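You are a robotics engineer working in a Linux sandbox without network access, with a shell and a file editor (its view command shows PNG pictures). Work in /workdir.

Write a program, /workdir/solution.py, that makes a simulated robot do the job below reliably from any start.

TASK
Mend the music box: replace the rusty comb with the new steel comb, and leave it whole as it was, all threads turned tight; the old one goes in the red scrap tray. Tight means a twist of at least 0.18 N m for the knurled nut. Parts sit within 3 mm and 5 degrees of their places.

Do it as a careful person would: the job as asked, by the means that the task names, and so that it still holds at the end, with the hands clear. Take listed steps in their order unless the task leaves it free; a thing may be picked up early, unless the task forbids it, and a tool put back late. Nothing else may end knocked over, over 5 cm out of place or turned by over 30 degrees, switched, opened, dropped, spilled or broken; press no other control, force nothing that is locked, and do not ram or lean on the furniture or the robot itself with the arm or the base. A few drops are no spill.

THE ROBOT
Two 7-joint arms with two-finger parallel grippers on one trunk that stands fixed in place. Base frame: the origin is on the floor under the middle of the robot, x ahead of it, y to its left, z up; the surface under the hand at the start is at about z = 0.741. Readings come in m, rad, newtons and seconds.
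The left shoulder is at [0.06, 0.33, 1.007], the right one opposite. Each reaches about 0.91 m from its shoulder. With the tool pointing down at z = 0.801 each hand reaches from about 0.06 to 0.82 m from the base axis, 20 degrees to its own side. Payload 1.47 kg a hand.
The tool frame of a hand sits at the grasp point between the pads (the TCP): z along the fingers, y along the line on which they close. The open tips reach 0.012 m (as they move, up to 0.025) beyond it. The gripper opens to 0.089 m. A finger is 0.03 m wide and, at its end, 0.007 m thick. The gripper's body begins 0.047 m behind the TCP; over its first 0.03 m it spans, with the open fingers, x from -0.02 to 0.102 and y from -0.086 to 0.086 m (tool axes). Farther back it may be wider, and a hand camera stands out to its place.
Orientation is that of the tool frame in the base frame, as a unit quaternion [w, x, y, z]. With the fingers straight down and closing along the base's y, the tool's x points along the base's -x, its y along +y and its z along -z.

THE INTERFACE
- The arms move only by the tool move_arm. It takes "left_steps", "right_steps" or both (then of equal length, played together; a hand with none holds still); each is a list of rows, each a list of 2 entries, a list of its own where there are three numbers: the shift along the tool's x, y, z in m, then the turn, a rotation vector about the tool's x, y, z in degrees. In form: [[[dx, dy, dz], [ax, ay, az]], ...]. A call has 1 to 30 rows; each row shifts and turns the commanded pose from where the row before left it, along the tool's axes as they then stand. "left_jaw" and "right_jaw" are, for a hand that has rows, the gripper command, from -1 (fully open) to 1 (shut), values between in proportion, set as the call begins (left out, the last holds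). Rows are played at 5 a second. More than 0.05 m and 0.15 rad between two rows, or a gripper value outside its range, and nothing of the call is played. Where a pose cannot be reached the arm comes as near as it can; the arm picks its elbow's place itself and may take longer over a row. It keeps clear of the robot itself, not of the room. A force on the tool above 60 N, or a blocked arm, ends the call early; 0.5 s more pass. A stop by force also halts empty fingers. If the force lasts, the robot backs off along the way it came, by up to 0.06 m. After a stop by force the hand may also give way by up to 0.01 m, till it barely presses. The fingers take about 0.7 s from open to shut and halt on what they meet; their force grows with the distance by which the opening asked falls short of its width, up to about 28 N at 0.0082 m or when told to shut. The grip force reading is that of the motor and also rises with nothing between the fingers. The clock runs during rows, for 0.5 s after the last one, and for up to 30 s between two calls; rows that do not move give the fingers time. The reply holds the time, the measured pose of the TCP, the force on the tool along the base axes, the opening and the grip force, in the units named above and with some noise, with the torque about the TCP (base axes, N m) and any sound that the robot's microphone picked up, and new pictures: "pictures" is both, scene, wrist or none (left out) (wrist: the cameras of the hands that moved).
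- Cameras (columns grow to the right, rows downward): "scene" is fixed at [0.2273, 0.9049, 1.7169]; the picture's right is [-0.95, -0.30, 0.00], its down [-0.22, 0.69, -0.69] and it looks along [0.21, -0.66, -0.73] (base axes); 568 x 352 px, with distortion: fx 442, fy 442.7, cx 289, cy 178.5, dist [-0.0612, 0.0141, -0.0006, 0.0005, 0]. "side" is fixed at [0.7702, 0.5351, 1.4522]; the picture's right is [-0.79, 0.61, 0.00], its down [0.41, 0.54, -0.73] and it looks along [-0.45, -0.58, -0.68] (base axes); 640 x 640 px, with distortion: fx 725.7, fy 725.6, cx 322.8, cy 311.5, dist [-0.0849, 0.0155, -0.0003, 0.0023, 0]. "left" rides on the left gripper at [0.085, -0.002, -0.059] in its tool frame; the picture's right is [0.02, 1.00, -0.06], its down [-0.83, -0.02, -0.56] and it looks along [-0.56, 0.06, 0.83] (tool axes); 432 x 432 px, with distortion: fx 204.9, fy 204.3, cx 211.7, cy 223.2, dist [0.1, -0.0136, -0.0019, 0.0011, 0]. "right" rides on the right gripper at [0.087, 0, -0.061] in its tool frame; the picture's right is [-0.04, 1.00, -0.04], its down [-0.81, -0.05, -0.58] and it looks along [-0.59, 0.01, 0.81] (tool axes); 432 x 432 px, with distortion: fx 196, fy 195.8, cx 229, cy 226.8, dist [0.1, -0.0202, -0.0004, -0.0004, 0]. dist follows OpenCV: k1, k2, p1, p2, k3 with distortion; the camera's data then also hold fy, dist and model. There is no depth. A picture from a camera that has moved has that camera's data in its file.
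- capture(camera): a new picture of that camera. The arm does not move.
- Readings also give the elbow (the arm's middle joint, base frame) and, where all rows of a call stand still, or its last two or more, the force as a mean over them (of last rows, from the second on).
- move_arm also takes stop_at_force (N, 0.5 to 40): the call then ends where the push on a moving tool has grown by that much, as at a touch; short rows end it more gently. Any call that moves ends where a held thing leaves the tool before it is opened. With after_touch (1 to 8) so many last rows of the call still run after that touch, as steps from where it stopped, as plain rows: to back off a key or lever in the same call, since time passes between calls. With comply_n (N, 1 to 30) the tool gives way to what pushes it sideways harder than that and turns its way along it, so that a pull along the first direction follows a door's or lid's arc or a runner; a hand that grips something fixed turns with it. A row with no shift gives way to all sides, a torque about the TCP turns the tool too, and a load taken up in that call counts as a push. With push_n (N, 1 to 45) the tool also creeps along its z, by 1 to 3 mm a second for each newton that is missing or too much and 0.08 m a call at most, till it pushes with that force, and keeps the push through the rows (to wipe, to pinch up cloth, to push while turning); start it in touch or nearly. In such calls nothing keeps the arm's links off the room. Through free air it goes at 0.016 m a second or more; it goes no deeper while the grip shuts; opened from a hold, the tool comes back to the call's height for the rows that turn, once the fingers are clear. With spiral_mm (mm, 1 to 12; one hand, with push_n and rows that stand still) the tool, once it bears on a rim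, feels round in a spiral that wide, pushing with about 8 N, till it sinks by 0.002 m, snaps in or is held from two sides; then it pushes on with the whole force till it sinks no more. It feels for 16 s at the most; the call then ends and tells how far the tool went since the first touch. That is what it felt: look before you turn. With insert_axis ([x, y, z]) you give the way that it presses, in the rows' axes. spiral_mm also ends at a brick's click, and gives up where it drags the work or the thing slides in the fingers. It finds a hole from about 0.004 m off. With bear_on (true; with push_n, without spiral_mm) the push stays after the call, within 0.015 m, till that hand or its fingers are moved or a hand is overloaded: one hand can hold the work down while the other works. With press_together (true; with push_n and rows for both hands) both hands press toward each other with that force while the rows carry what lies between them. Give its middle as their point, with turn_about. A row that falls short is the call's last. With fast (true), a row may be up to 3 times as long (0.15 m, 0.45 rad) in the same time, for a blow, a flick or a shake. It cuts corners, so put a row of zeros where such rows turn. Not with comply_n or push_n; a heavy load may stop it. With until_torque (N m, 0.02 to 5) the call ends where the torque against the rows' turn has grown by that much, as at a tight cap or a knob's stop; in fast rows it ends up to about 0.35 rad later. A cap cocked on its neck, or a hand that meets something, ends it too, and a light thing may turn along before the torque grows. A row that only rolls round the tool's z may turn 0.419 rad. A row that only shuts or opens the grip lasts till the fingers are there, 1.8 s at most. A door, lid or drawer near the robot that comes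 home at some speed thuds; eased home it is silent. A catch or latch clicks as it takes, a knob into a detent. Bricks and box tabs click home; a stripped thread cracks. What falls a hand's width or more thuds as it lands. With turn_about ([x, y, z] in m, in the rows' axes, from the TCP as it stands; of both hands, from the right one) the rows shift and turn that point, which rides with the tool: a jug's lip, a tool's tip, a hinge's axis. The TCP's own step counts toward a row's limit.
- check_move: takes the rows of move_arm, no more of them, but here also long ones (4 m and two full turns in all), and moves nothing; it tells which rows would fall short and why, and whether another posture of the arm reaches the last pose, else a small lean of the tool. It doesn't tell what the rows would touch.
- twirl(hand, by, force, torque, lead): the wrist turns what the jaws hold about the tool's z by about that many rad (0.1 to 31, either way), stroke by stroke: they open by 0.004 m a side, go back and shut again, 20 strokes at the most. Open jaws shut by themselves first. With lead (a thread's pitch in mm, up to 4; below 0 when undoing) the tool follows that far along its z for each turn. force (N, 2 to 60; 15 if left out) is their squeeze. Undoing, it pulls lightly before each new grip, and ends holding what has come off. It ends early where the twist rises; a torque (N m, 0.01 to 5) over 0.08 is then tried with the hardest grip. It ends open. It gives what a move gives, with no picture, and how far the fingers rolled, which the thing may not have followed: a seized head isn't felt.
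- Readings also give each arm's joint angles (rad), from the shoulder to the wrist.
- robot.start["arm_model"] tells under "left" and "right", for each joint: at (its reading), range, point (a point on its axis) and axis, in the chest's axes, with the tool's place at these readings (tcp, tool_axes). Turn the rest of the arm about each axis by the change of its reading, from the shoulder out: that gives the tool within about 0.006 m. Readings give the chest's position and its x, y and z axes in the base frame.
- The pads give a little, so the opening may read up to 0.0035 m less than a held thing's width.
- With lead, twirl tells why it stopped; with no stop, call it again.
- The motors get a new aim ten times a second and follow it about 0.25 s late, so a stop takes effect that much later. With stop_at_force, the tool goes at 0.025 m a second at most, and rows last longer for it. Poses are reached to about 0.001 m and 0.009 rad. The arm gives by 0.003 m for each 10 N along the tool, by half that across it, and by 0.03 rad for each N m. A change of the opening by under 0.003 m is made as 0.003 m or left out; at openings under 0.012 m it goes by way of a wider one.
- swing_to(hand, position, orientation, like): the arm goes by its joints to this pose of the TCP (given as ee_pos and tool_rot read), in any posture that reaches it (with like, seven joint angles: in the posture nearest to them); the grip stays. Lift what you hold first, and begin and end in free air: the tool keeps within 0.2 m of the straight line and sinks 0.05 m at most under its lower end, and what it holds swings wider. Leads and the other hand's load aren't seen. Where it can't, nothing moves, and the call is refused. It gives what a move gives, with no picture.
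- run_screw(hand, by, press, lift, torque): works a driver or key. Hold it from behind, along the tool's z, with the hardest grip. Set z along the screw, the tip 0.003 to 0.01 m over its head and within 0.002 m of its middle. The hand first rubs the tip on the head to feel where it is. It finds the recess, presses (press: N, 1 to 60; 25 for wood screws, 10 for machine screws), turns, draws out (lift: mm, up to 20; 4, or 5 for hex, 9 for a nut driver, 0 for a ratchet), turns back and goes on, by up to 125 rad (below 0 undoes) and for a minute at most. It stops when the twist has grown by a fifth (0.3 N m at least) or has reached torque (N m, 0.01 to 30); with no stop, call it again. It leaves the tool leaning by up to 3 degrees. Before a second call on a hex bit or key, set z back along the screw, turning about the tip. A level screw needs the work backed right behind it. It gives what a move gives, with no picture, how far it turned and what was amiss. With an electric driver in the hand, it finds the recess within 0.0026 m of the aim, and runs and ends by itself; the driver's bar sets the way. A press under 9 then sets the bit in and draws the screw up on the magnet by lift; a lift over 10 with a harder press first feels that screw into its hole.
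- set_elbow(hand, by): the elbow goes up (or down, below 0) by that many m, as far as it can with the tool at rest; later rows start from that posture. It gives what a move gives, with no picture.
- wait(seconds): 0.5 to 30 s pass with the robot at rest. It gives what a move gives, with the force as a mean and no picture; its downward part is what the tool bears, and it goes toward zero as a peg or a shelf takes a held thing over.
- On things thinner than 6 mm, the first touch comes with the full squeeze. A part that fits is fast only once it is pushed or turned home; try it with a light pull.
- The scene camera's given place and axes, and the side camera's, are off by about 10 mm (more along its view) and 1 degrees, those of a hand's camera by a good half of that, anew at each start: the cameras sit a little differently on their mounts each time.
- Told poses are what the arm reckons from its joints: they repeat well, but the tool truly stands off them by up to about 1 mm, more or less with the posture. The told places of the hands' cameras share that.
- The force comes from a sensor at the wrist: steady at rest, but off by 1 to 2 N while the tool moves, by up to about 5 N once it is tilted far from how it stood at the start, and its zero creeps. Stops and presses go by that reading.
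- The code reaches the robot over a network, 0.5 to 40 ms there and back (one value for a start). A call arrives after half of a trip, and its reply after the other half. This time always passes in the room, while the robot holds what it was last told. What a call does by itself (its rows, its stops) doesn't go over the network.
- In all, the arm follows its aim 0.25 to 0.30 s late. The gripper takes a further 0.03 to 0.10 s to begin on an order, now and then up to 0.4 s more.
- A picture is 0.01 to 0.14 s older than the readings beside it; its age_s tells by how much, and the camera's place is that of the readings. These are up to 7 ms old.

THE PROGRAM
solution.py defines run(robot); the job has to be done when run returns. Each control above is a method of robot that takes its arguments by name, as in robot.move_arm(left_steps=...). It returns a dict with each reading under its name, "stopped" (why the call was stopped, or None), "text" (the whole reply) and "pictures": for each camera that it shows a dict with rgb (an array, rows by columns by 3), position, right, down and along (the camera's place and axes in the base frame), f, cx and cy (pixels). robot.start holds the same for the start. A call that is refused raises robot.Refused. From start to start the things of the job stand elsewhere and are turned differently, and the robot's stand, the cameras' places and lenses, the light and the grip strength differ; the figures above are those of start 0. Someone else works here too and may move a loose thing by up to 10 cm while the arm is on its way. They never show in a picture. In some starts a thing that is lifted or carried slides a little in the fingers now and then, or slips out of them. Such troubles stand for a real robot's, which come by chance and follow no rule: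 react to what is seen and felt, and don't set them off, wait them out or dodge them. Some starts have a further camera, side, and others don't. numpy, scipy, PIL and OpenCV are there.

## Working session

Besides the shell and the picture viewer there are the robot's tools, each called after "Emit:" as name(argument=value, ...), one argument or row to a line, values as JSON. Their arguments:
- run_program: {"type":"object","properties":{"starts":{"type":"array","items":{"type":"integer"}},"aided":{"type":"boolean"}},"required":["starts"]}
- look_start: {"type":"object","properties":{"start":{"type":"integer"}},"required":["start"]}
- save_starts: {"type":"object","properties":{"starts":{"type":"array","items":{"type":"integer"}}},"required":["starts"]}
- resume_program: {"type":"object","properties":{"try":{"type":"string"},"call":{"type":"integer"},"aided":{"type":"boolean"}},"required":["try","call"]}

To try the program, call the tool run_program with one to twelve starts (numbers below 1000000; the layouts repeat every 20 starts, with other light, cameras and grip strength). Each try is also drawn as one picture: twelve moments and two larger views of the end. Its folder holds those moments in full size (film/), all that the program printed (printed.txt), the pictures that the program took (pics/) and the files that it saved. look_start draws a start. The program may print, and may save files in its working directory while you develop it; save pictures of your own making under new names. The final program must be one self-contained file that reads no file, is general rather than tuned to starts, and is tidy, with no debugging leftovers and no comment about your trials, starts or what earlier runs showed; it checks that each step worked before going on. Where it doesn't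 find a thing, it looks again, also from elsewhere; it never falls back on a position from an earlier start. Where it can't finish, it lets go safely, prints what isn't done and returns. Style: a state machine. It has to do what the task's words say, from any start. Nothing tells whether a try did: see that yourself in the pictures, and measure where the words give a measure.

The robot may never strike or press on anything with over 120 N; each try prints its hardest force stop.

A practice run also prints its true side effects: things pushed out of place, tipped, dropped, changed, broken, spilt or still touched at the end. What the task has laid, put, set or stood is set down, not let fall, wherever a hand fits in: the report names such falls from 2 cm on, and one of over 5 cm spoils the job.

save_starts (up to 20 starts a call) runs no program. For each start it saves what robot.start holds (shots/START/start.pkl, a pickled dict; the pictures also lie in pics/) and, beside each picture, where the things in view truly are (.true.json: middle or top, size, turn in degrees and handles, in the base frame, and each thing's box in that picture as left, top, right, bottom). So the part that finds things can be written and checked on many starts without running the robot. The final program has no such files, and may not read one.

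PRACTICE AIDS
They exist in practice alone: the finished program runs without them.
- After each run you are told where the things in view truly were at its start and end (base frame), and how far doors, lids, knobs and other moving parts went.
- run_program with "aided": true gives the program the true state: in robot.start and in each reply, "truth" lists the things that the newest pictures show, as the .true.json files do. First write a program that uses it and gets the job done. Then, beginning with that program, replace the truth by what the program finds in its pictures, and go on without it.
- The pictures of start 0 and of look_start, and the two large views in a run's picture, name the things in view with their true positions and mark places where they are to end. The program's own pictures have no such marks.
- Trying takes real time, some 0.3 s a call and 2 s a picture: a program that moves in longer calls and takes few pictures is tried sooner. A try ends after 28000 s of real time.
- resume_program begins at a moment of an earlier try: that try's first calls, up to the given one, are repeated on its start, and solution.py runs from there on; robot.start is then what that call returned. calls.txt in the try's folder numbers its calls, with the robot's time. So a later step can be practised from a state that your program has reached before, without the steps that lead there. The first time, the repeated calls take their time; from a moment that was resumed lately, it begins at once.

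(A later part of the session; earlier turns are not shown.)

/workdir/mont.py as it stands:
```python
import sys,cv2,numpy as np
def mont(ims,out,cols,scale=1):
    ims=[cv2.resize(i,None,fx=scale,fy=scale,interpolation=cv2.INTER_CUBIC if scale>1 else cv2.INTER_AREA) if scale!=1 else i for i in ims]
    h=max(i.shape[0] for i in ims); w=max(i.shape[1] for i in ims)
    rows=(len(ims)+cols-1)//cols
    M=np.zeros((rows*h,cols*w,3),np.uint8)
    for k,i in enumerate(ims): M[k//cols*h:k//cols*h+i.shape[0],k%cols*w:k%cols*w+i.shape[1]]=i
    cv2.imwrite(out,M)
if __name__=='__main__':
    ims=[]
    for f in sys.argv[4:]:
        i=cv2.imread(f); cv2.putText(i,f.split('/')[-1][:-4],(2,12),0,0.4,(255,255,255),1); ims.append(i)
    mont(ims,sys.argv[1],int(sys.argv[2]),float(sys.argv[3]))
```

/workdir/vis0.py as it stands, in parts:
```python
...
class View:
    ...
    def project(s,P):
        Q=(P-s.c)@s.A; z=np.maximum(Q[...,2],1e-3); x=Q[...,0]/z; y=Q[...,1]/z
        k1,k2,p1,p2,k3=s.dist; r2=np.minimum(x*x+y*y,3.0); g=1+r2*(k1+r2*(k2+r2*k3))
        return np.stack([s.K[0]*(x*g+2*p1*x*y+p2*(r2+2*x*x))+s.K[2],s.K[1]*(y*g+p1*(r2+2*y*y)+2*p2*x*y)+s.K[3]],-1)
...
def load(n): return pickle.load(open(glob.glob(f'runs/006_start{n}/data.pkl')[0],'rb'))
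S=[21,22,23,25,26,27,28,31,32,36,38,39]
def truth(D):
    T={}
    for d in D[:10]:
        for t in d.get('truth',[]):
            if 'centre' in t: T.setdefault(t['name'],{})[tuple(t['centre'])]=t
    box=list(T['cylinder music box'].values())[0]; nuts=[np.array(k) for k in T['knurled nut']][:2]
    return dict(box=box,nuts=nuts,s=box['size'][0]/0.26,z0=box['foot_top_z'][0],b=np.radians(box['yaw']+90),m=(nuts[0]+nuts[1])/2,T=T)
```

View /workdir/v/a.png

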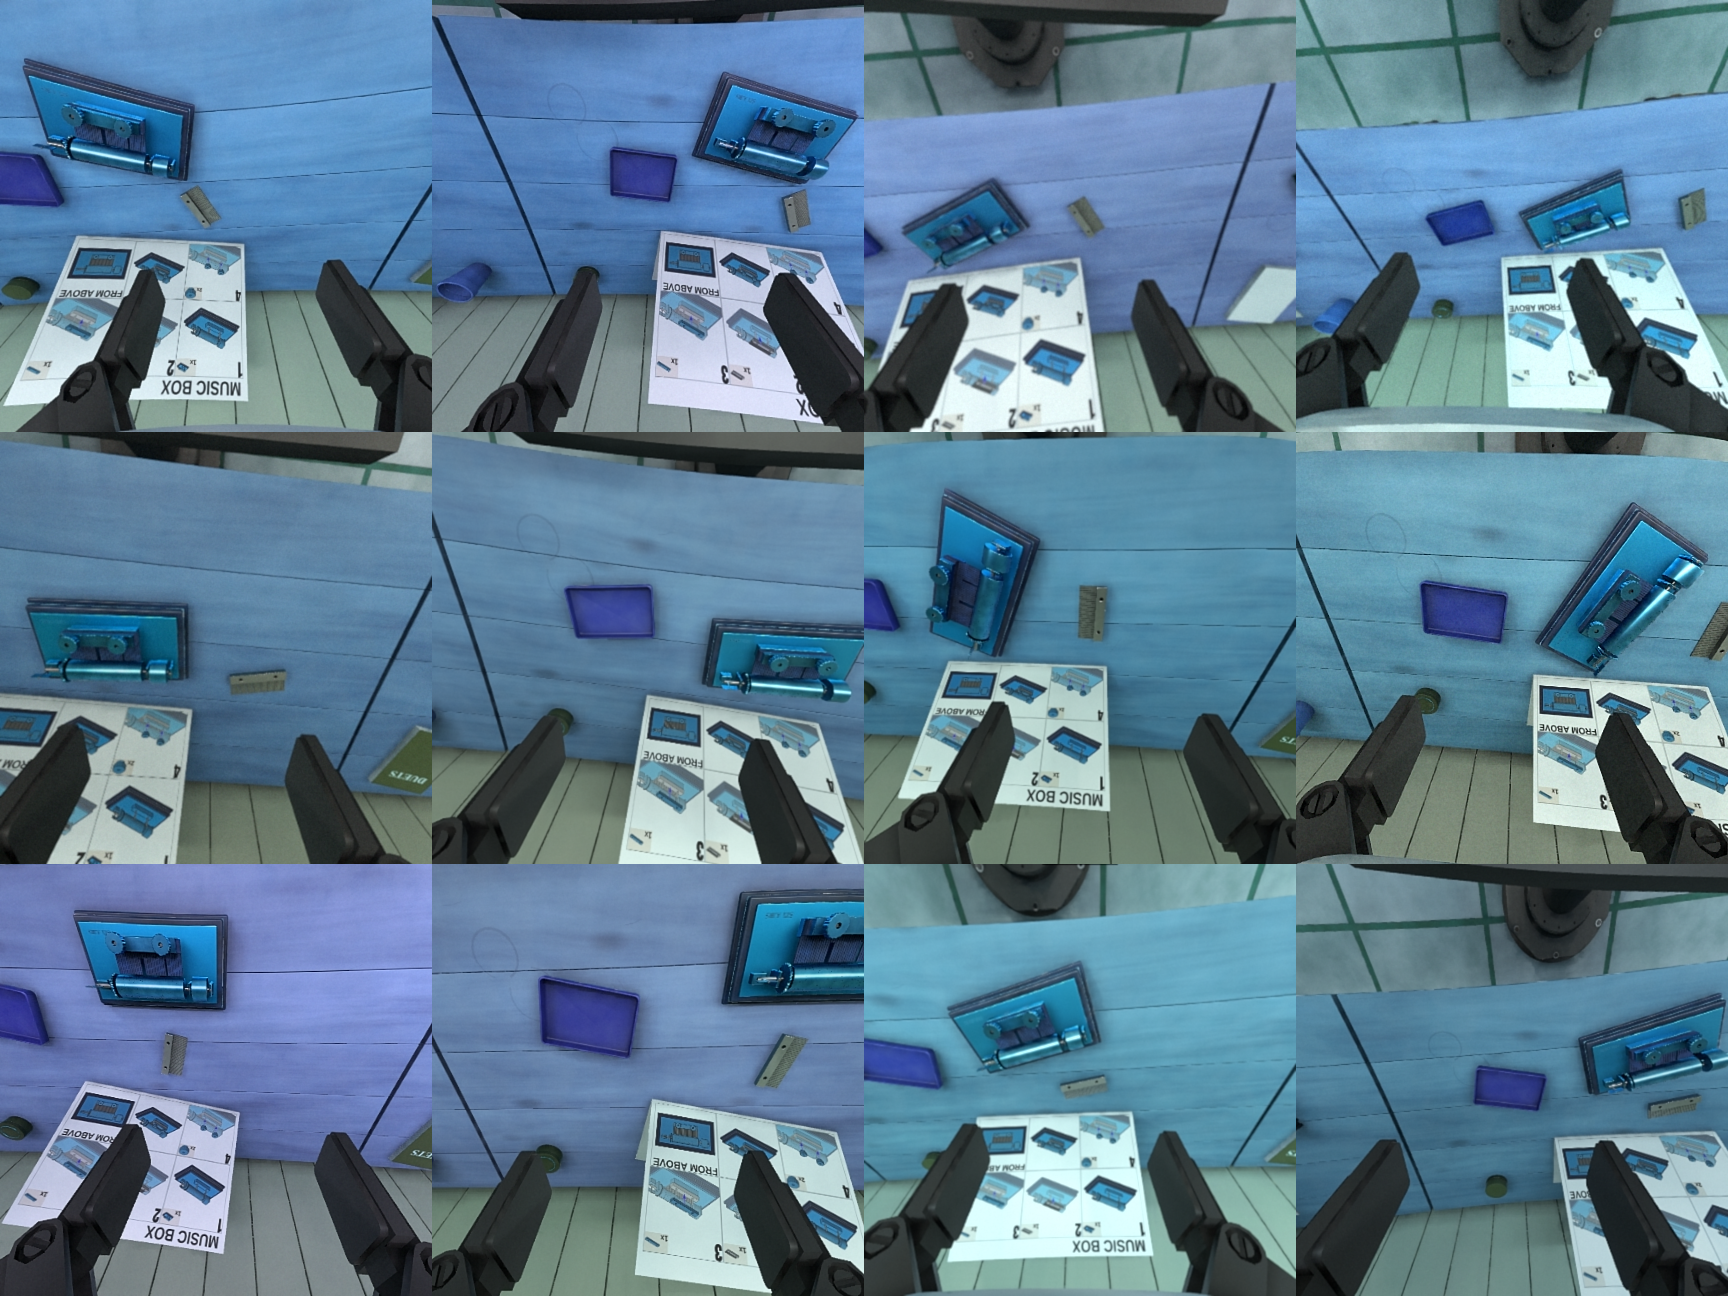

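```bash
cd /workdir && cat >> mont.py <<'E'
def rgbm(ims,out,cols,scale=1): mont([np.ascontiguousarray(i[...,::-1]) for i in ims],out,cols,scale)
E
python3 - <<'E'
from vis0 import *
from mont import rgbm
ims=[]
for n in S[:8]:
    D=load(n); T=truth(D)
    for d in [d for d in D if d['tag']=='cal' and d['hand']=='left']:
        v=View(d['pic'])
        for nut in T['nuts']:
            uv=v.project(nut+[0,0,0.008]).round().astype(int)
            im=cv2.copyMakeBorder(v.rgb,200,200,200,200,cv2.BORDER_CONSTANT)
            uv=np.clip(uv,-150,580)
            ims.append(im[uv[1]+200-30:uv[1]+200+30,uv[0]+200-30:uv[0]+200+30])
rgbm(ims,'v/a.png',14,2)
E
```

```text
(no output)
```

View /workdir/v/a.png

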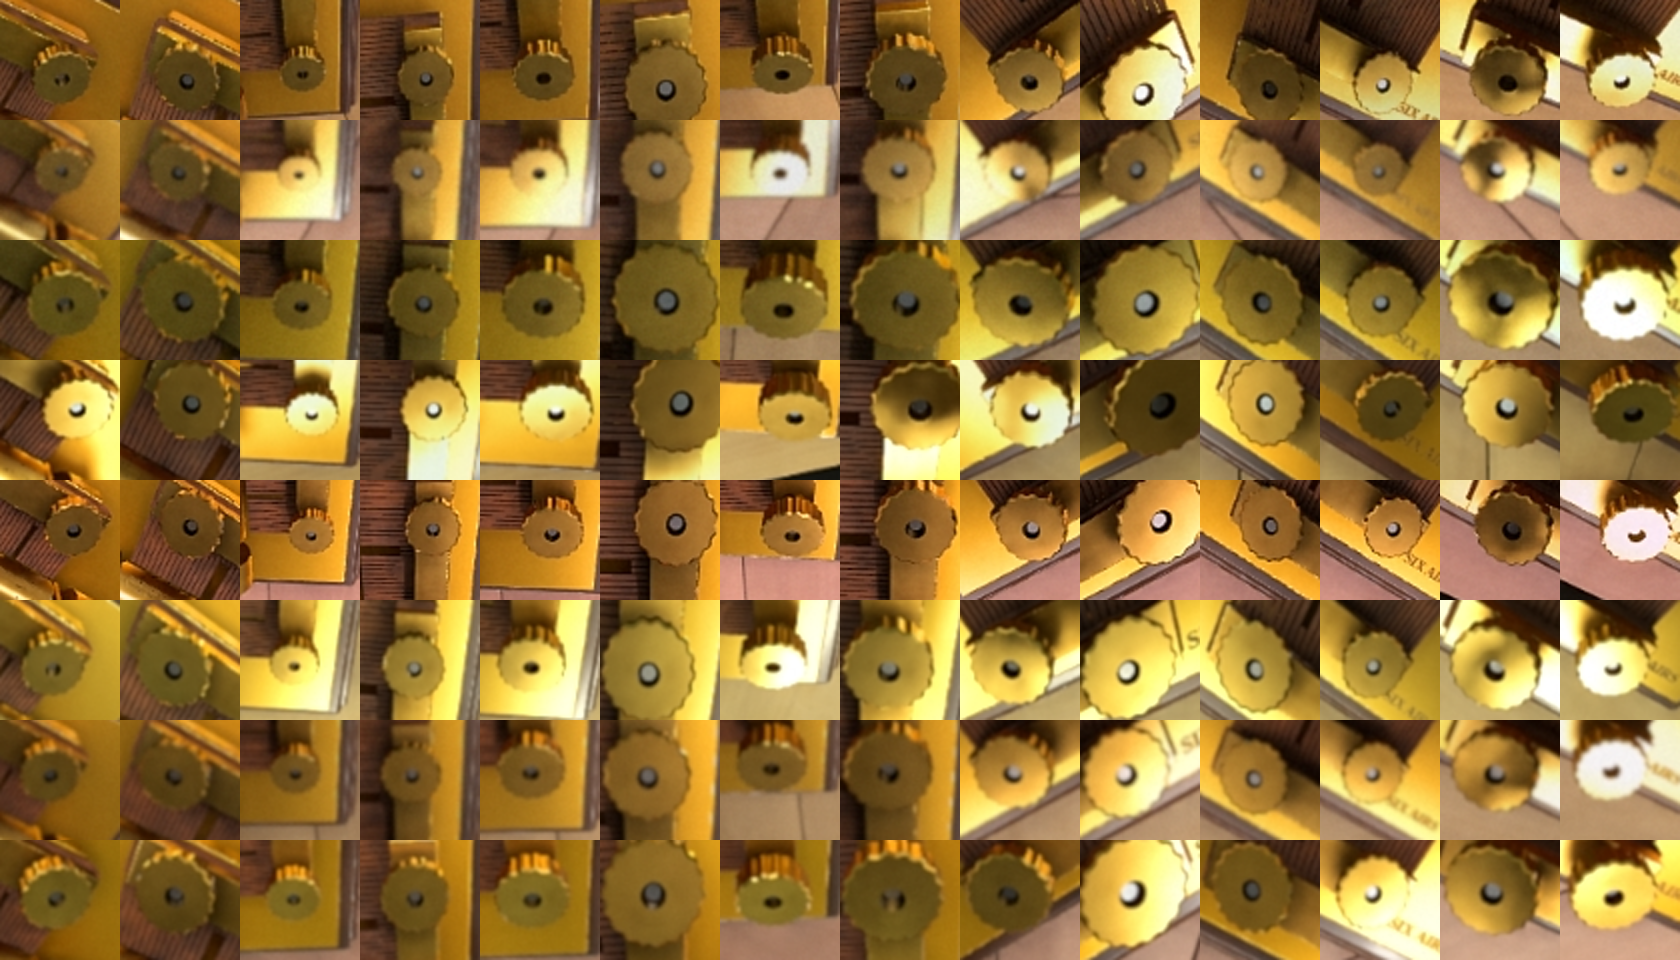

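```bash
cd /workdir && python3 - <<'E'
from vis0 import *
from mont import rgbm
D=load(26)
ims=[d['pic']['rgb'] for d in D if d['tag'] in('cal','high') and d['hand']=='left']
rgbm([ims[i] for i in (0,1,2,4,5,6)],'v/a.png',3,1.4)
E
```

```text
(no output)
```

View /workdir/v/a.png

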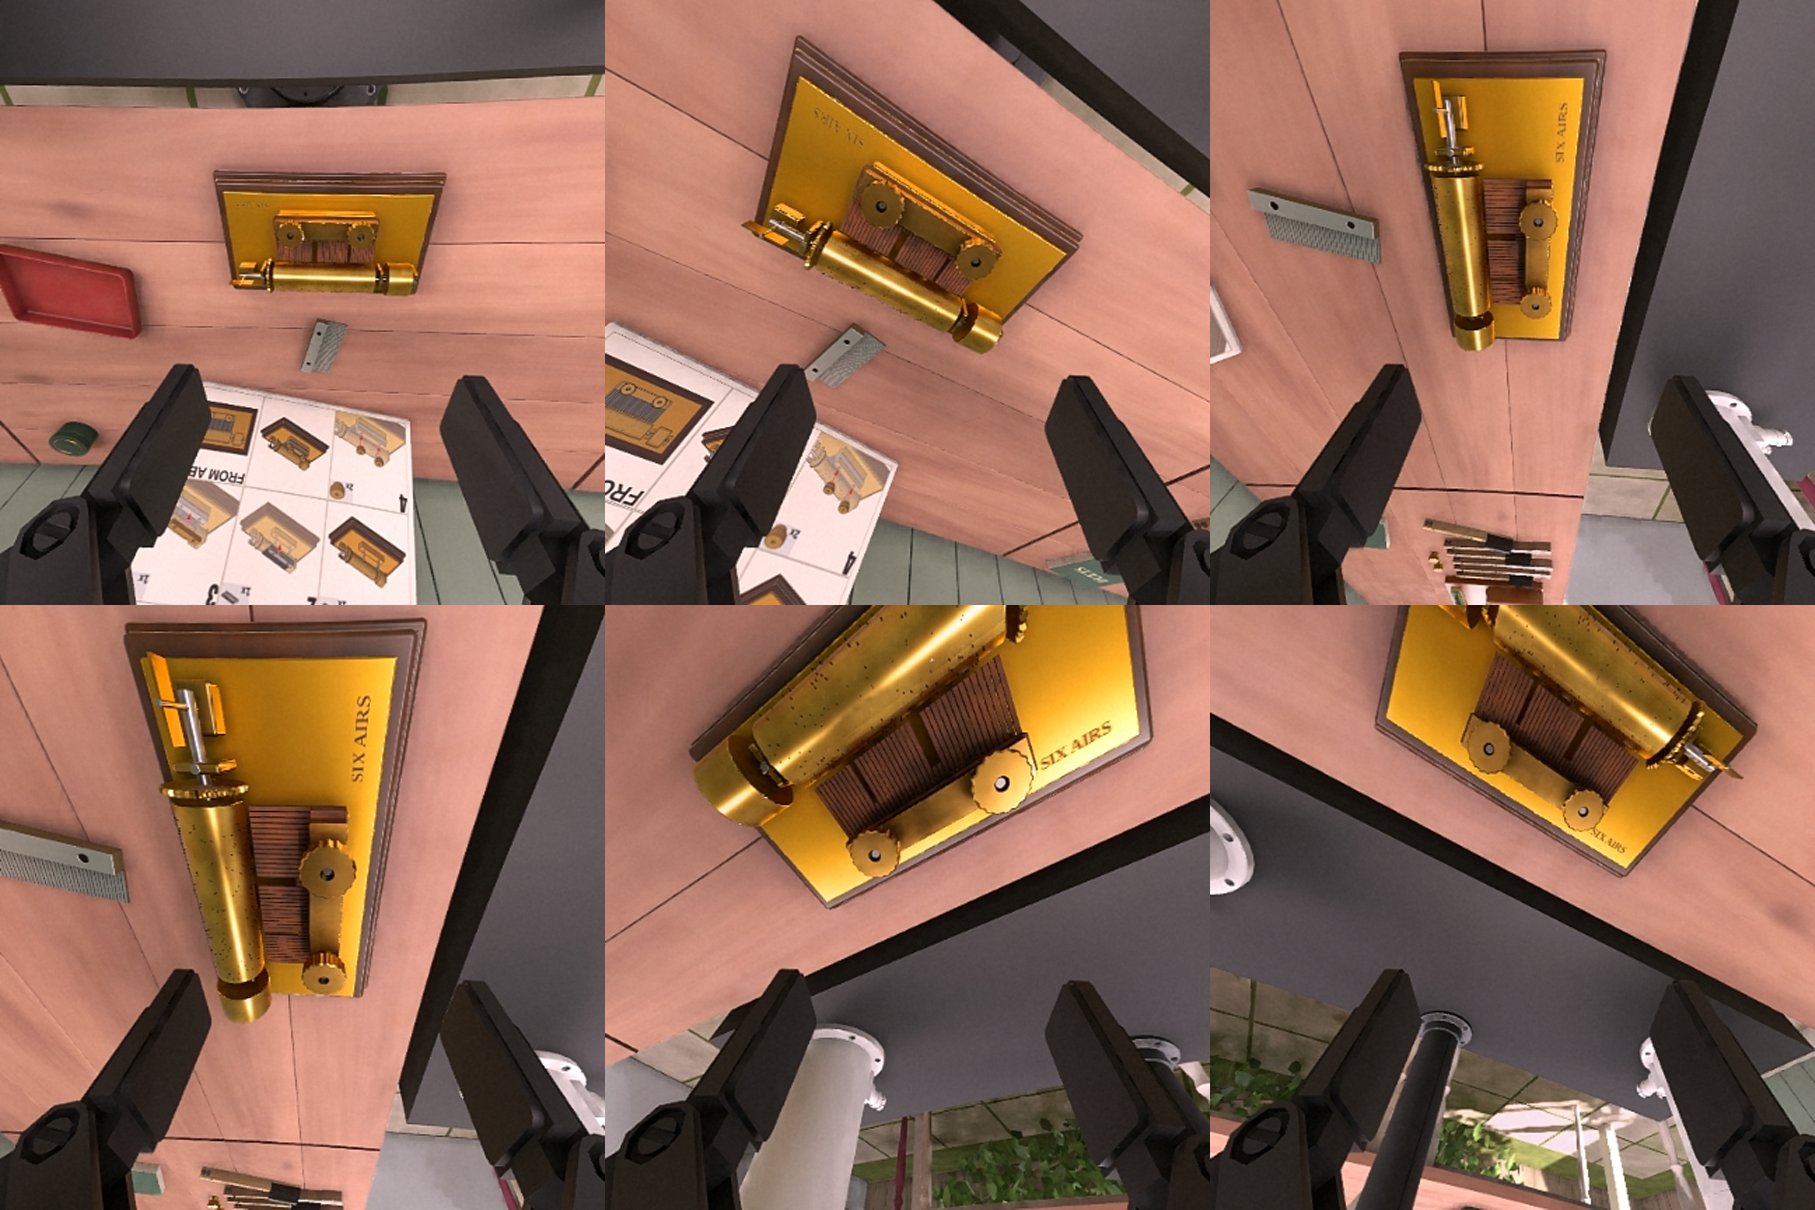

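```bash
cd /workdir && cat > ba0.py <<'E'
from vis0 import *
from scipy.optimize import least_squares
import copy
def corr(v,x):
    w=copy.copy(v); w.c=v.c+v.A@x[:3]; w.A=v.A@Rot.from_rotvec(x[3:6]).as_matrix(); return w
def grid(v,c,half,res):
    u=np.arange(-half,half+1e-9,res); X,Y=np.meshgrid(u,u)
    P=np.stack([c[0]+X,c[1]+Y,np.full_like(X,c[2])],-1)
    uv=v.project(P).astype(np.float32)
    return cv2.remap(v.rgb.astype(np.float32),uv[...,0],uv[...,1],cv2.INTER_LINEAR),X,Y
def bore(v,c,s,reach):
    im,X,Y=grid(v,c,reach+0.009,0.0004)
    f=np.log(im[...,0]+im[...,1]+20)-0.6*np.log(2*im[...,2]+40)
    r=np.hypot(X,Y); n=int(0.008/0.0004); k=len(X)//2; rr=r[k-n:k+n+1,k-n:k+n+1]
    ring=((rr>0.0042)&(rr<0.0075)).astype(np.float32); ring/=ring.sum(); disc=(rr<0.0024).astype(np.float32); disc/=disc.sum()
    L=np.log(im+12)
    m=cv2.filter2D(L,-1,ring); sd=np.sqrt(np.maximum(cv2.filter2D(L*L,-1,ring)-m*m,0).sum(-1))
    md=cv2.filter2D(L,-1,disc); dd=np.sqrt(np.maximum(cv2.filter2D(L*L,-1,disc)-2*md*m+m*m,0).sum(-1))
    sc=dd/(sd+0.05)*(r<reach)
    i=np.unravel_index(sc.argmax(),sc.shape); q=np.array([X[i],Y[i]])
    for it in range(4):
        x=X-q[0]; y=Y-q[1]; r=np.hypot(x,y); a=(r>0.0045)&(r<0.0075)
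        B=np.stack([np.ones_like(x),x*100,y*100],-1)
        co=np.linalg.lstsq(B[a],im[a],rcond=None)[0]
        d=np.linalg.norm(im-B@co,axis=-1); top=np.percentile(d[r<0.003],50)
        w=np.clip((d/top-0.25)/0.5,0,1)*np.clip((0.0046-r)/0.0006,0,1)
        q=np.array([(w*X).sum(),(w*Y).sum()])/w.sum()
    return np.array([c[0]+q[0],c[1]+q[1],c[2]]),sc.max()
def cal(n,hand='left',verbose=True):
    D=load(n); T=truth(D)
    V=[View(d['pic'],d['p'],d['R']) for d in D if d['tag']=='cal' and d['hand']==hand]
    N=[k+[0,0,0.008*T['s']] for k in T['nuts']]
    x=np.r_[np.zeros(6),N[0],N[1]]; x0=x.copy()
    for reach in (0.011,0.003):
        obs=[]
        for v in V:
            w=corr(v,x)
            for j in (0,1):
                uv=w.project(x[6+3*j:9+3*j])
                if uv.min()<15 or uv.max()>417: continue
                P,sc=bore(w,x[6+3*j:9+3*j],T['s'],reach)
                obs.append((v,j,w.project(P),sc))
        def res(x):
            return np.r_[np.concatenate([corr(v,x).project(x[6+3*j:9+3*j])-uv for v,j,uv,sc in obs])/0.3,x[:3]/0.006,x[3:6]/0.01,(x[8]+x[11]-x0[8]-x0[11])/0.0002]
        r=least_squares(res,x,loss='cauchy',x_scale=0.001); x=r.x
    e=res(x)[:-7]*0.3
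    if verbose: print(n,hand,len(obs),'cam',(x[:3]*1e3).round(1),np.degrees(x[3:6]).round(2),'nuts',((x-x0)[6:]*1e3).round(1),'rms %.2f max %.2f'%(e.std(),abs(e).max()),'sp %.4f'%(np.linalg.norm((x[6:9]-x[9:])[:2])/T['s']))
    return x,D,T
if __name__=='__main__':
    D=load(21); d=D[4]; print(d['pic']['position'],d['pic']['right'],d['p'],Rot.from_matrix(d['R']).as_quat(),T if 0 else truth(D)['nuts'])
    for d in D[2:10]:
        v=View(d['pic']); print(d['R'].T@(v.c-d['p']),Rot.from_matrix(d['R'].T@v.A).as_rotvec(degrees=True))
    for n in S:
        cal(n); cal(n,'right')
E
python3 ba0.py
```

```text
[ 0.3049 -0.0733  1.0116] [-0.9314  0.3641 -0.0004] [0.3286 0.0114 0.952 ] [-0.6018  0.7987 -0.001   0.002 ] [array([0.338, 0.044, 0.826]), array([ 0.319, -0.021,  0.824])]
[ 0.0881 -0.0004 -0.0601] [-26.4665 -29.1038  92.1425]
[ 0.0879 -0.0004 -0.0597] [-26.4614 -29.0484  92.1924]
[ 0.0878 -0.0008 -0.0598] [-26.6611 -28.9584  92.1055]
[ 0.0879 -0.0007 -0.0601] [-26.6407 -28.9597  92.1058]
[ 0.0881 -0.0008 -0.06  ] [-26.6586 -28.9792  92.121 ]
[ 0.0879 -0.0005 -0.0598] [-26.6083 -29.0958  92.0509]
[ 0.0878 -0.0005 -0.0596] [-26.5813 -29.2289  92.0633]
[ 0.088  -0.0005 -0.0601] [-26.567  -29.202   92.0847]
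21 left 14 cam [-0.9 -6.  -5.3] [ 0.46 -0.14 -0.47] nuts [-0.4 -0.  -0.3 -0.7 -0.6  0.3] rms 0.14 max 0.32 sp 0.0683
21 right 10 cam [-3.4 -2.8  7.5] [0.37 0.07 0.02] nuts [-0.5 -0.3  0.1 -0.6 -0.7 -0.1] rms 0.18 max 0.56 sp 0.0682
22 left 14 cam [-0.2  2.   0.3] [-0.42  0.29  0.06] nuts [-0.8  0.4 -0.   0.4  0.3  0. ] rms 0.60 max 2.72 sp 0.0684
22 right 10 cam [8.2 4.5 1.9] [0.14 0.32 0.14] nuts [-0.5  0.5  0.5  0.6  0.3 -0.5] rms 0.11 max 0.30 sp 0.0685
23 left 14 cam [-1.1  0.3  2. ] [ 0.59  0.14 -0.08] nuts [-0.4  0.1  0.3 -0.6 -0.1 -0.3] rms 0.20 max 0.83 sp 0.0680
23 right 10 cam [-0.4  0.3 -5.5] [ 0.24 -0.09  0.11] nuts [-0.2  0.   0.6 -0.5 -0.7 -0.6] rms 0.12 max 0.36 sp 0.0685
25 left 14 cam [-3.2  2.2  5.7] [-0.34 -0.26  0.29] nuts [-1.1 -0.3 -0.1 -1.1 -1.1  0.1] rms 0.24 max 0.74 sp 0.0680
25 right 10 cam [-0.3  5.  -4.3] [ 0.22  0.04 -0.14] nuts [-0.5  0.8  0.3 -0.2  0.3 -0.3] rms 0.24 max 0.71 sp 0.0682
26 left 14 cam [-2.8  1.7  6.3] [-0.3  -0.68  0.18] nuts [ 0.1 -0.2  0.3 -0.4 -0.2 -0.3] rms 0.22 max 0.78 sp 0.0678
26 right 10 cam [ 0.4  4.2 -1.8] [-0.42 -0.22  0.12] nuts [ 0.4 -0.6  0.3  0.2 -0.8 -0.3] rms 0.19 max 0.45 sp 0.0680
27 left 14 cam [ 3.6 -3.9 -0.2] [-0.19 -0.23  0.1 ] nuts [ 0.6 -0.2 -0.5  0.2  0.1  0.5] rms 0.18 max 0.40 sp 0.0681
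27 right 10 cam [-1.2  2.8  2.8] [-0.03  0.04  0.05] nuts [ 0.3 -0.6 -0.1  0.2 -0.9  0.1] rms 0.27 max 0.85 sp 0.0687
28 left 14 cam [ 3.8  1.  -4.5] [-0.49 -0.13  0.32] nuts [ 0.5  0.  -0.3  0.3 -0.2  0.3] rms 0.18 max 0.67 sp 0.0681
28 right 10 cam [4.  6.4 0.1] [-0.7  -0.19  0.15] nuts [ 0.2  0.6 -0.2  0.2  0.3  0.2] rms 0.16 max 0.54 sp 0.0681
31 left 14 cam [1.6 1.3 3.4] [0.19 0.33 0.12] nuts [ 0.5 -0.2 -0.2  0.4  0.8  0.2] rms 0.16 max 0.40 sp 0.0678
31 right 10 cam [3.5 1.3 4.3] [-0.12  0.2   0.06] nuts [-0.1 -0.1 -0.1 -0.   0.5  0.2] rms 0.11 max 0.26 sp 0.0680
32 left 14 cam [7.6 1.6 3.5] [-0.45  0.3   0.02] nuts [ 0.3 -0.6  0.2 -0.4 -0.7 -0.2] rms 0.23 max 0.92 sp 0.0681
32 right 10 cam [ 6.4  3.4 -7. ] [ 0.12  0.48 -0.14] nuts [-0.1 -0.2  0.  -0.5 -0.6 -0. ] rms 0.18 max 0.64 sp 0.0682
36 left 14 cam [-0.9  3.6  5.7] [-0.25 -0.   -0.12] nuts [-0.5 -1.1 -0.1 -0.8 -0.5  0.1] rms 0.19 max 0.60 sp 0.0683
36 right 10 cam [5.  5.3 3.8] [0.66 0.26 0.44] nuts [-0.4  0.   0.3 -0.9  0.7 -0.3] rms 0.08 max 0.25 sp 0.0682
38 left 14 cam [-4.2 -2.4  0.9] [-0.13  0.21  0.02] nuts [ 0.1  0.1 -0.2 -0.4  0.3  0.2] rms 0.26 max 0.93 sp 0.0680
38 right 10 cam [ -2.8   0.5 -14. ] [-0.61 -0.31 -0.26] nuts [ 0.1  0.4 -0.3  0.3  0.4  0.3] rms 0.21 max 0.84 sp 0.0685
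39 left 14 cam [ 4.8 -0.2 -5.7] [ 0.21 -0.08  0.18] nuts [-0.   0.  -0.2  0.8 -0.5  0.2] rms 0.24 max 0.58 sp 0.0682
39 right 10 cam [-0.6 -3.2 -0.3] [-0.21 -0.71  0.33] nuts [-0.7  0.   0.1  0.2 -0.4 -0.1] rms 0.12 max 0.30 sp 0.0681
```

```bash
cd /workdir && cat > geo0.py <<'E'
from ba0 import *
from mont import rgbm
import pickle
C={}
for n in S:
    x,D,T=cal(n,verbose=False); xr=cal(n,'right',verbose=False)[0]
    m=(x[6:9]+x[9:])/2; d=x[6:9]-x[9:]; b=np.arctan2(d[1],d[0])-np.pi/2
    if np.cos(b-T['b'])<0: b+=np.pi
    C[n]=dict(left=x[:6],right=xr[:6],m=np.array([m[0],m[1],T['z0']]),b=b,s=T['s'],bt=T['b'])
    print(n,np.degrees(b-T['b'])%360,T['s'],T['box']['size'])
pickle.dump(C,open('cal.pkl','wb'))
E
python3 geo0.py; cat > geo1.py <<'E'
from ba0 import *
from mont import rgbm
C=pickle.load(open('cal.pkl','rb'))
n=26;c=C[n];D=load(n)
V=[corr(View(d['pic']),c['left']) for d in D if d['tag'] in('cal',) and d['hand']=='left']
ims=[]
for i in (0,1,5,4):
    im=V[i].top(c['m']+[0,0,0.03*c['s']]+0.03*c['s']*np.array([np.cos(c['b']),np.sin(c['b']),0]),c['b'],(0.15*c['s'],0.1*c['s']),0.00033333*c['s']).copy()
    for k in range(0,900,30): cv2.line(im,(k,0),(k,12 if k%150 else 600),(0,255,0),1)
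    for k in range(0,600,30): cv2.line(im,(0,k),(12 if k%150 else 900,k),(0,255,0),1)
    ims.append(im)
rgbm(ims,'v/a.png',2,1)
E
python3 geo1.py
```

```text
21 359.5385434703677 1.0 [0.26, 0.15, 0.087]
22 359.9181283984564 0.9461538461538461 [0.246, 0.142, 0.082]
23 0.1652535475858205 1.076923076923077 [0.28, 0.161, 0.094]
25 359.68249364143776 1.0576923076923077 [0.275, 0.159, 0.092]
26 359.6981053140409 0.9730769230769231 [0.253, 0.146, 0.085]
27 359.5077025435817 1.0307692307692309 [0.268, 0.155, 0.09]
28 359.8508182520464 1.05 [0.273, 0.157, 0.091]
31 0.02222423727543642 1.0346153846153847 [0.269, 0.155, 0.09]
32 0.23428750536278617 1.023076923076923 [0.266, 0.154, 0.089]
36 359.5435212802116 1.0615384615384615 [0.276, 0.159, 0.092]
38 0.013489607751009236 0.9961538461538462 [0.259, 0.15, 0.087]
39 359.8682370310099 0.9807692307692307 [0.255, 0.147, 0.085]
```

View /workdir/v/a.png

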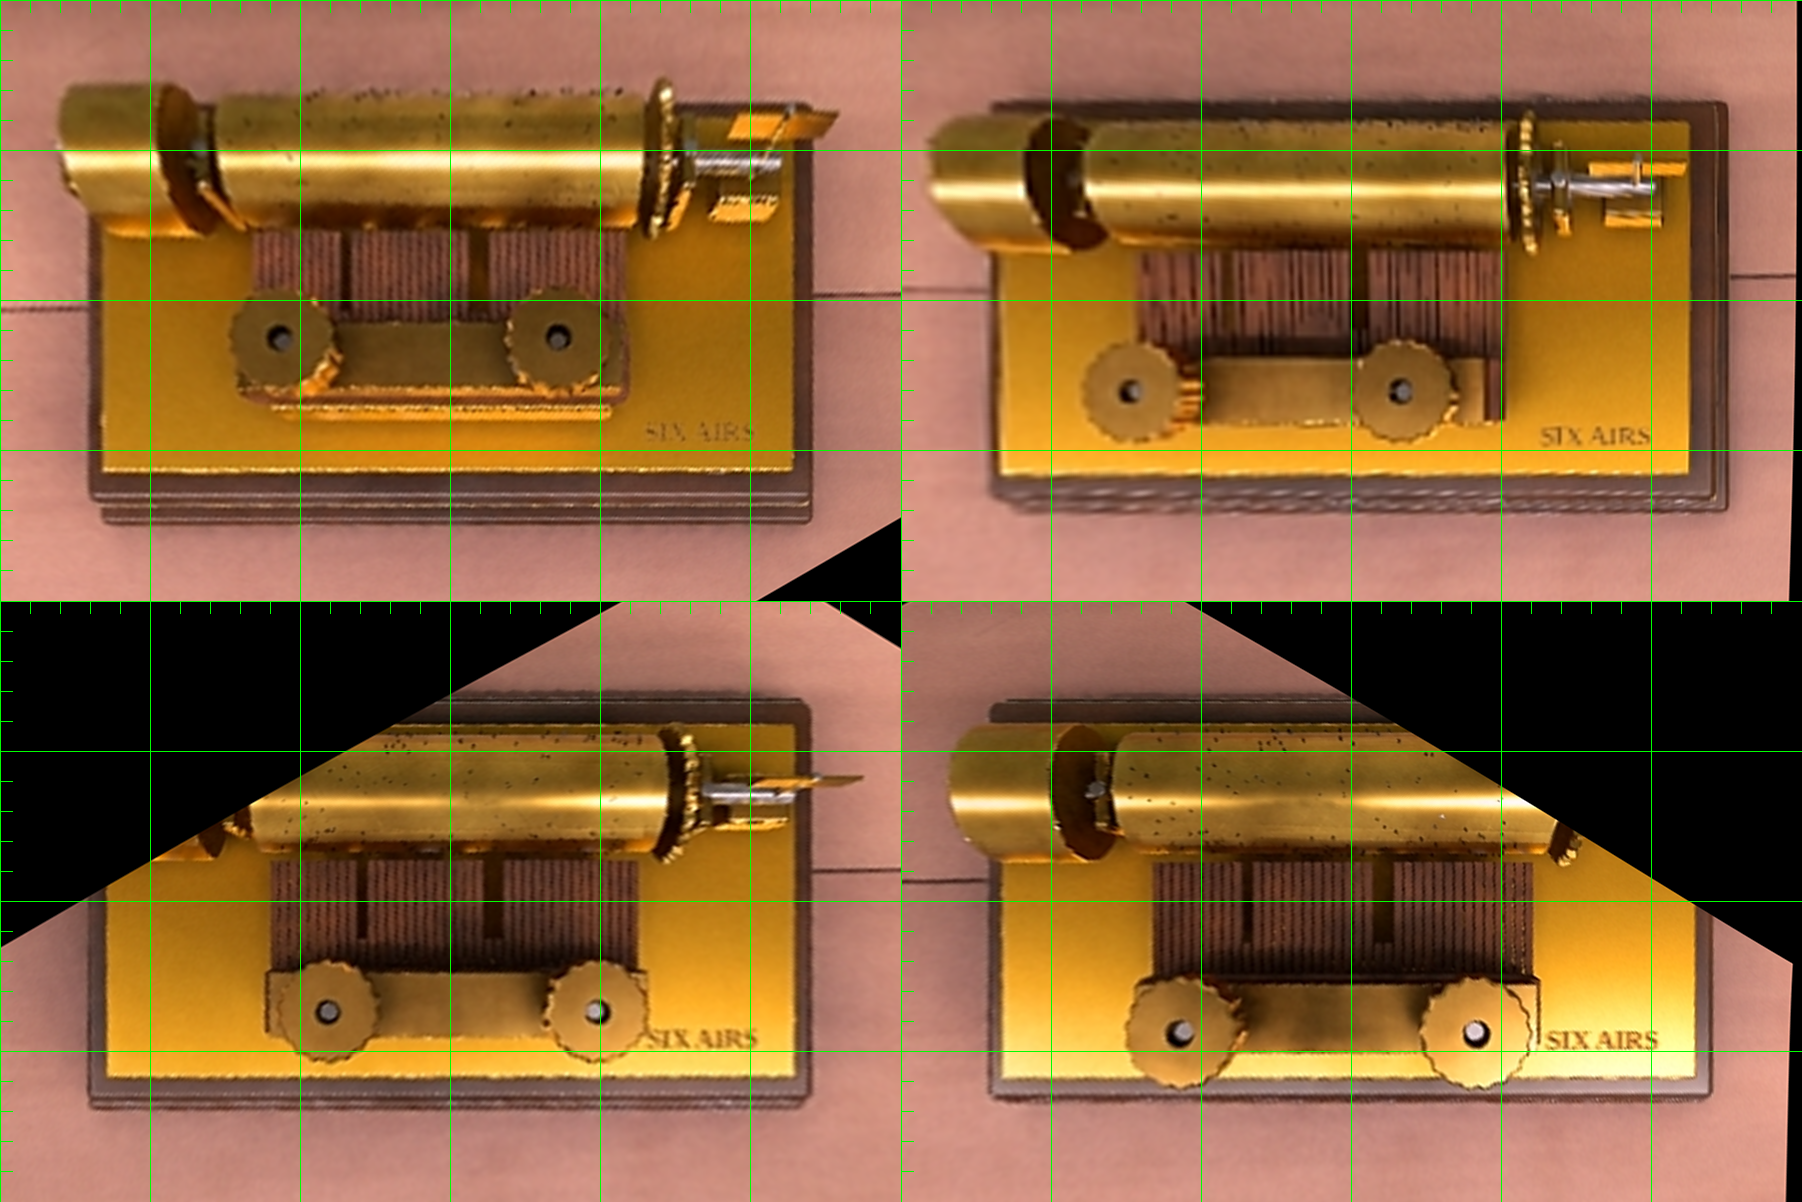

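```bash
cd /workdir && python3 - <<'E'
from vis0 import *
import json
for n in S:
    D=load(n); out=[]
    for d in D:
        if d['tag'] in('comb hover','grip','lift','carry','back'):
            t=[t for t in d['truth'] if t['name']=='steel comb' and 'centre' in t]
            if t:
                q=d['R'].T@(np.array(t[0]['centre'])-d['p'])
                if d['tag']!='comb hover' and (abs(q[2]-0.0235)>0.0022 or t[0]['tilt']>1): out.append('%s(%d,%d,%d) t%s w%.0f'%(d['tag'],*(q*1e3).round(),t[0]['tilt'],d['w']*1e3))
            else: out.append(d['tag']+' ?')
    print(n,out)
for n in range(20):
    T={}
    for f in glob.glob(f'shots/{n}/**/*.true.json',recursive=True):
        j=json.load(open(f)); j=j if isinstance(j,list) else j.get('things',j)
        for t in j:
            if 'centre' in t or 'top' in t: T.setdefault(t['name'],t)
    b=T['cylinder music box']; m=np.array(T['brass clamp bar']['centre']); c=T['steel comb']; L=[t for k,t in T.items() if 'leaflet' in k][0]; tr=T['red scrap tray']
    print(n,m[:2],'b',b['yaw']+90,'dL %.2f dR %.2f'%(np.hypot(*(m[:2]-[.06,.33])),np.hypot(*(m[:2]-[.06,-.33]))),'comb',c['centre'][:2],(c['yaw']+90)%360,'leaf',L.get('centre'),L['yaw'],'tray',tr['top'][:2])
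E
```

```text
21 ['lift(-1,12,91) t0 w0', 'carry(-168,-175,155) t0 w0', 'back(-1,12,154) t0 w0']
22 ['carry(0,15,26) t0 w17', 'back(-1,16,26) t0 w17', 'lift(-51,86,162) t0 w0', 'carry(-325,-194,154) t0 w0', 'back(-52,87,153) t0 w0']
23 ['lift(2,-18,114) t0 w0', 'carry(-287,-122,153) t0 w0', 'back(1,-19,153) t0 w0', 'lift(-2,-20,72) t0 w0', 'carry(-289,-124,153) t0 w0', 'back(-1,-20,153) t0 w0']
25 ['carry(0,-18,28) t1 w19', 'back(-1,-16,28) t1 w19']
26 []
27 []
28 []
31 ['carry(-41,23,160) t0 w0', 'back(75,8,153) t0 w0', 'lift(6,-27,163) t0 w0', 'carry(-200,221,153) t0 w0', 'back(37,-48,153) t0 w0', 'lift(37,-48,163) t0 w0', 'carry(-202,221,152) t0 w0', 'back(37,-47,153) t0 w0']
32 []
36 []
38 []
39 []
0 [0.405 0.044] b 16.0 dL 0.45 dR 0.51 comb [0.318, 0.243] 15.0 leaf [0.713, -0.015, 0.87] -103.0 tray [0.442, -0.266]
1 [0.328 0.011] b -16.0 dL 0.42 dR 0.43 comb [0.541, 0.128] 115.0 leaf [0.738, -0.007, 0.884] -99.0 tray [0.436, -0.254]
2 [ 0.522 -0.018] b 30.0 dL 0.58 dR 0.56 comb [0.526, 0.273] 124.0 leaf [0.785, 0.054, 0.89] -82.0 tray [0.586, -0.297]Traceback (most recent call last):
  File "<stdin>", line 19, in <module>
IndexError: list index out of range
```

```bash
cd /workdir && python3 - <<'E'
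from vis0 import *
import json
for n in range(20):
    T={}
    for f in glob.glob(f'shots/{n}/**/*.true.json',recursive=True):
        j=json.load(open(f)); j=j if isinstance(j,list) else j.get('things',j)
        for t in j:
            if 'centre' in t or 'top' in t: T.setdefault(t['name'],t)
    b=T['cylinder music box']; m=np.array(T['brass clamp bar']['centre']); c=T.get('steel comb',dict(centre=[0,0],yaw=0)); L=([t for k,t in T.items() if 'leaflet' in k]+[dict(yaw=0)])[0]; tr=T['red scrap tray']
    print(n,m[:2],'b',b['yaw']+90,'dL %.2f dR %.2f'%(np.hypot(*(m[:2]-[.06,.33])),np.hypot(*(m[:2]-[.06,-.33]))),'comb',c['centre'][:2],(c['yaw']+90)%360,'leaf',L.get('centre'),L['yaw'],L.get('size'),'tray',tr['top'][:2])
st=pickle.load(open('shots/0/start.pkl','rb')); print(st['arm_model']['left'])
E
```

```text
0 [0.405 0.044] b 16.0 dL 0.45 dR 0.51 comb [0.318, 0.243] 15.0 leaf [0.713, -0.015, 0.87] -103.0 [0.411, 0.188, 0.259] tray [0.442, -0.266]
1 [0.328 0.011] b -16.0 dL 0.42 dR 0.43 comb [0.541, 0.128] 115.0 leaf [0.738, -0.007, 0.884] -99.0 [0.449, 0.206, 0.283] tray [0.436, -0.254]
2 [ 0.522 -0.018] b 30.0 dL 0.58 dR 0.56 comb [0.526, 0.273] 124.0 leaf [0.785, 0.054, 0.89] -82.0 [0.452, 0.207, 0.285] tray [0.586, -0.297]
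3 [0.452 0.033] b 2.0 dL 0.49 dR 0.53 comb [0.565, 0.326] 10.0 leaf None 0 None tray [0.417, -0.309]
4 [0.369 0.038] b 33.0 dL 0.43 dR 0.48 comb [0.409, 0.325] 174.0 leaf [0.678, 0.174, 0.872] -94.0 [0.429, 0.197, 0.271] tray [0.432, -0.21]
5 [ 0.404 -0.05 ] b 65.0 dL 0.51 dR 0.44 comb [0.462, 0.202] 269.0 leaf [0.684, 0.052, 0.86] -89.0 [0.389, 0.178, 0.246] tray [0.452, -0.303]
6 [0.284 0.06 ] b -1.0 dL 0.35 dR 0.45 comb [0.498, 0.06] 75.0 leaf [0.719, 0.0, 0.863] -103.0 [0.422, 0.194, 0.267] tray [0.401, -0.296]
7 [0.413 0.096] b 21.0 dL 0.42 dR 0.55 comb [0.596, 0.231] 18.0 leaf None 0 None tray [0.55, -0.194]
8 [0.386 0.137] b -4.0 dL 0.38 dR 0.57 comb [0.592, 0.121] 146.0 leaf None 0 None tray [0.477, -0.158]
9 [ 0.523 -0.043] b -5.0 dL 0.59 dR 0.54 comb [0.458, 0.195] 316.0 leaf None 0 None tray [0.46, -0.305]
10 [ 0.533 -0.006] b 2.0 dL 0.58 dR 0.57 comb [0.606, 0.284] 358.0 leaf [0.853, 0.025, 0.869] -91.0 [0.429, 0.197, 0.271] tray [0.521, -0.295]
11 [ 0.531 -0.098] b -48.0 dL 0.64 dR 0.53 comb [0.457, 0.284] 211.0 leaf None 0 None tray [0.58, -0.355]
12 [0.541 0.14 ] b -21.0 dL 0.52 dR 0.67 comb [0.606, 0.398] 31.0 leaf None 0 None tray [0.549, -0.157]
13 [0.476 0.129] b -27.0 dL 0.46 dR 0.62 comb [0.632, 0.353] 45.0 leaf None 0 None tray [0.546, -0.217]
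14 [ 0.43  -0.025] b -15.0 dL 0.51 dR 0.48 comb [0.401, 0.21] 115.0 leaf [0.8, -0.073, 0.871] -65.0 [0.426, 0.195, 0.269] tray [0.564, -0.273]
15 [ 0.438 -0.06 ] b -24.0 dL 0.54 dR 0.46 comb [0.563, 0.163] 178.0 leaf [0.758, -0.108, 0.877] -105.0 [0.452, 0.207, 0.286] tray [0.424, -0.332]
16 [0.56  0.077] b 1.0 dL 0.56 dR 0.64 comb [0.652, 0.294] 140.0 leaf None 0 None tray [0.511, -0.26]
17 [0.518 0.001] b -13.0 dL 0.56 dR 0.57 comb [0.418, 0.234] 263.0 leaf None 0 None tray [0.567, -0.266]
18 [0.427 0.109] b 40.0 dL 0.43 dR 0.57 comb [0.466, 0.447] 178.0 leaf [0.711, 0.203, 0.89] -89.0 [0.455, 0.208, 0.287] tray [0.507, -0.17]
19 [0.42  0.184] b 6.0 dL 0.39 dR 0.63 comb [0.442, 0.397] 307.0 leaf None 0 None tray [0.489, -0.209]
{'at': [1.26397, -0.43476, -0.74735, 2.1588, -0.29985, 1.32436, -2.49966], 'range': [[-3.05433, 3.05433], [-2.02458, 2.05949], [-3.05433, 3.05433], [-0.05236, 3.15905], [-3.05433, 3.05433], [-1.65806, 3.10669], [-3.05433, 3.05433]], 'point': [[0.06, 0.33, 0.0], [0.06, 0.33, 0.0], [0.0227, 0.4477, 0.2657], [0.0673, 0.4252, 0.282], [0.3617, 0.2341, 0.2694], [0.3617, 0.2341, 0.2694], [0.4224, 0.1888, 0.1723]], 'axis': [[0.0, 0.0, -1.0], [0.9533, 0.302, 0.0], [0.1272, -0.4016, -0.9069], [0.513, 0.8092, -0.2864], [-0.7769, 0.5796, 0.2461], [0.598, 0.8015, 0.0], [0.0017, -0.0013, 1.0]], 'slides': [False, False, False, False, False, False, False], 'tcp': [0.4222, 0.189, 0.0225], 'tool_axes': [[-1.0, -0.001, 0.0017], [-0.001, 1.0, 0.0013], [-0.0017, 0.0013, -1.0]]}
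```

```bash
cd /workdir && python3 - <<'E'
from vis0 import *
from mont import rgbm
ims=[]
for n in (0,1,2,3,4,5,6,7):
    st=pickle.load(open(f'shots/{n}/start.pkl','rb'))
    if 'side' not in st['pictures']: continue
    v=View(st['pictures']['side']); im=v.rgb.copy()
    for h in('left',):
        p=np.array(st[h+'_ee_pos']); q=st[h+'_tool_rot']; R=Rot.from_quat([*q[1:],q[0]]).as_matrix()
        def box(x,y,z,col):
            P=np.array([[a,b,c] for a in x for b in y for c in z])@R.T+p; uv=v.project(P).round().astype(int)
            for i in range(8):
                for k in (1,2,4):
                    if not i&k: cv2.line(im,tuple(map(int,uv[i])),tuple(map(int,uv[i|k])),col,1)
        box((-.02,.102),(-.086,.086),(-.047,-.0471),(255,0,0))
        box((-.015,.015),(.0445,.0515),(-.03,.012),(0,255,0));box((-.015,.015),(-.0445,-.0515),(-.03,.012),(0,255,0))
        c=v.project(p).astype(int); im=cv2.copyMakeBorder(im,400,400,400,400,0)[c[1]+400-280:c[1]+400+60,c[0]+400-170:c[0]+400+170]
    ims.append(im)
rgbm(ims[:3],'v/a.png',3,1.7)
E
```

```text
(no output)
```

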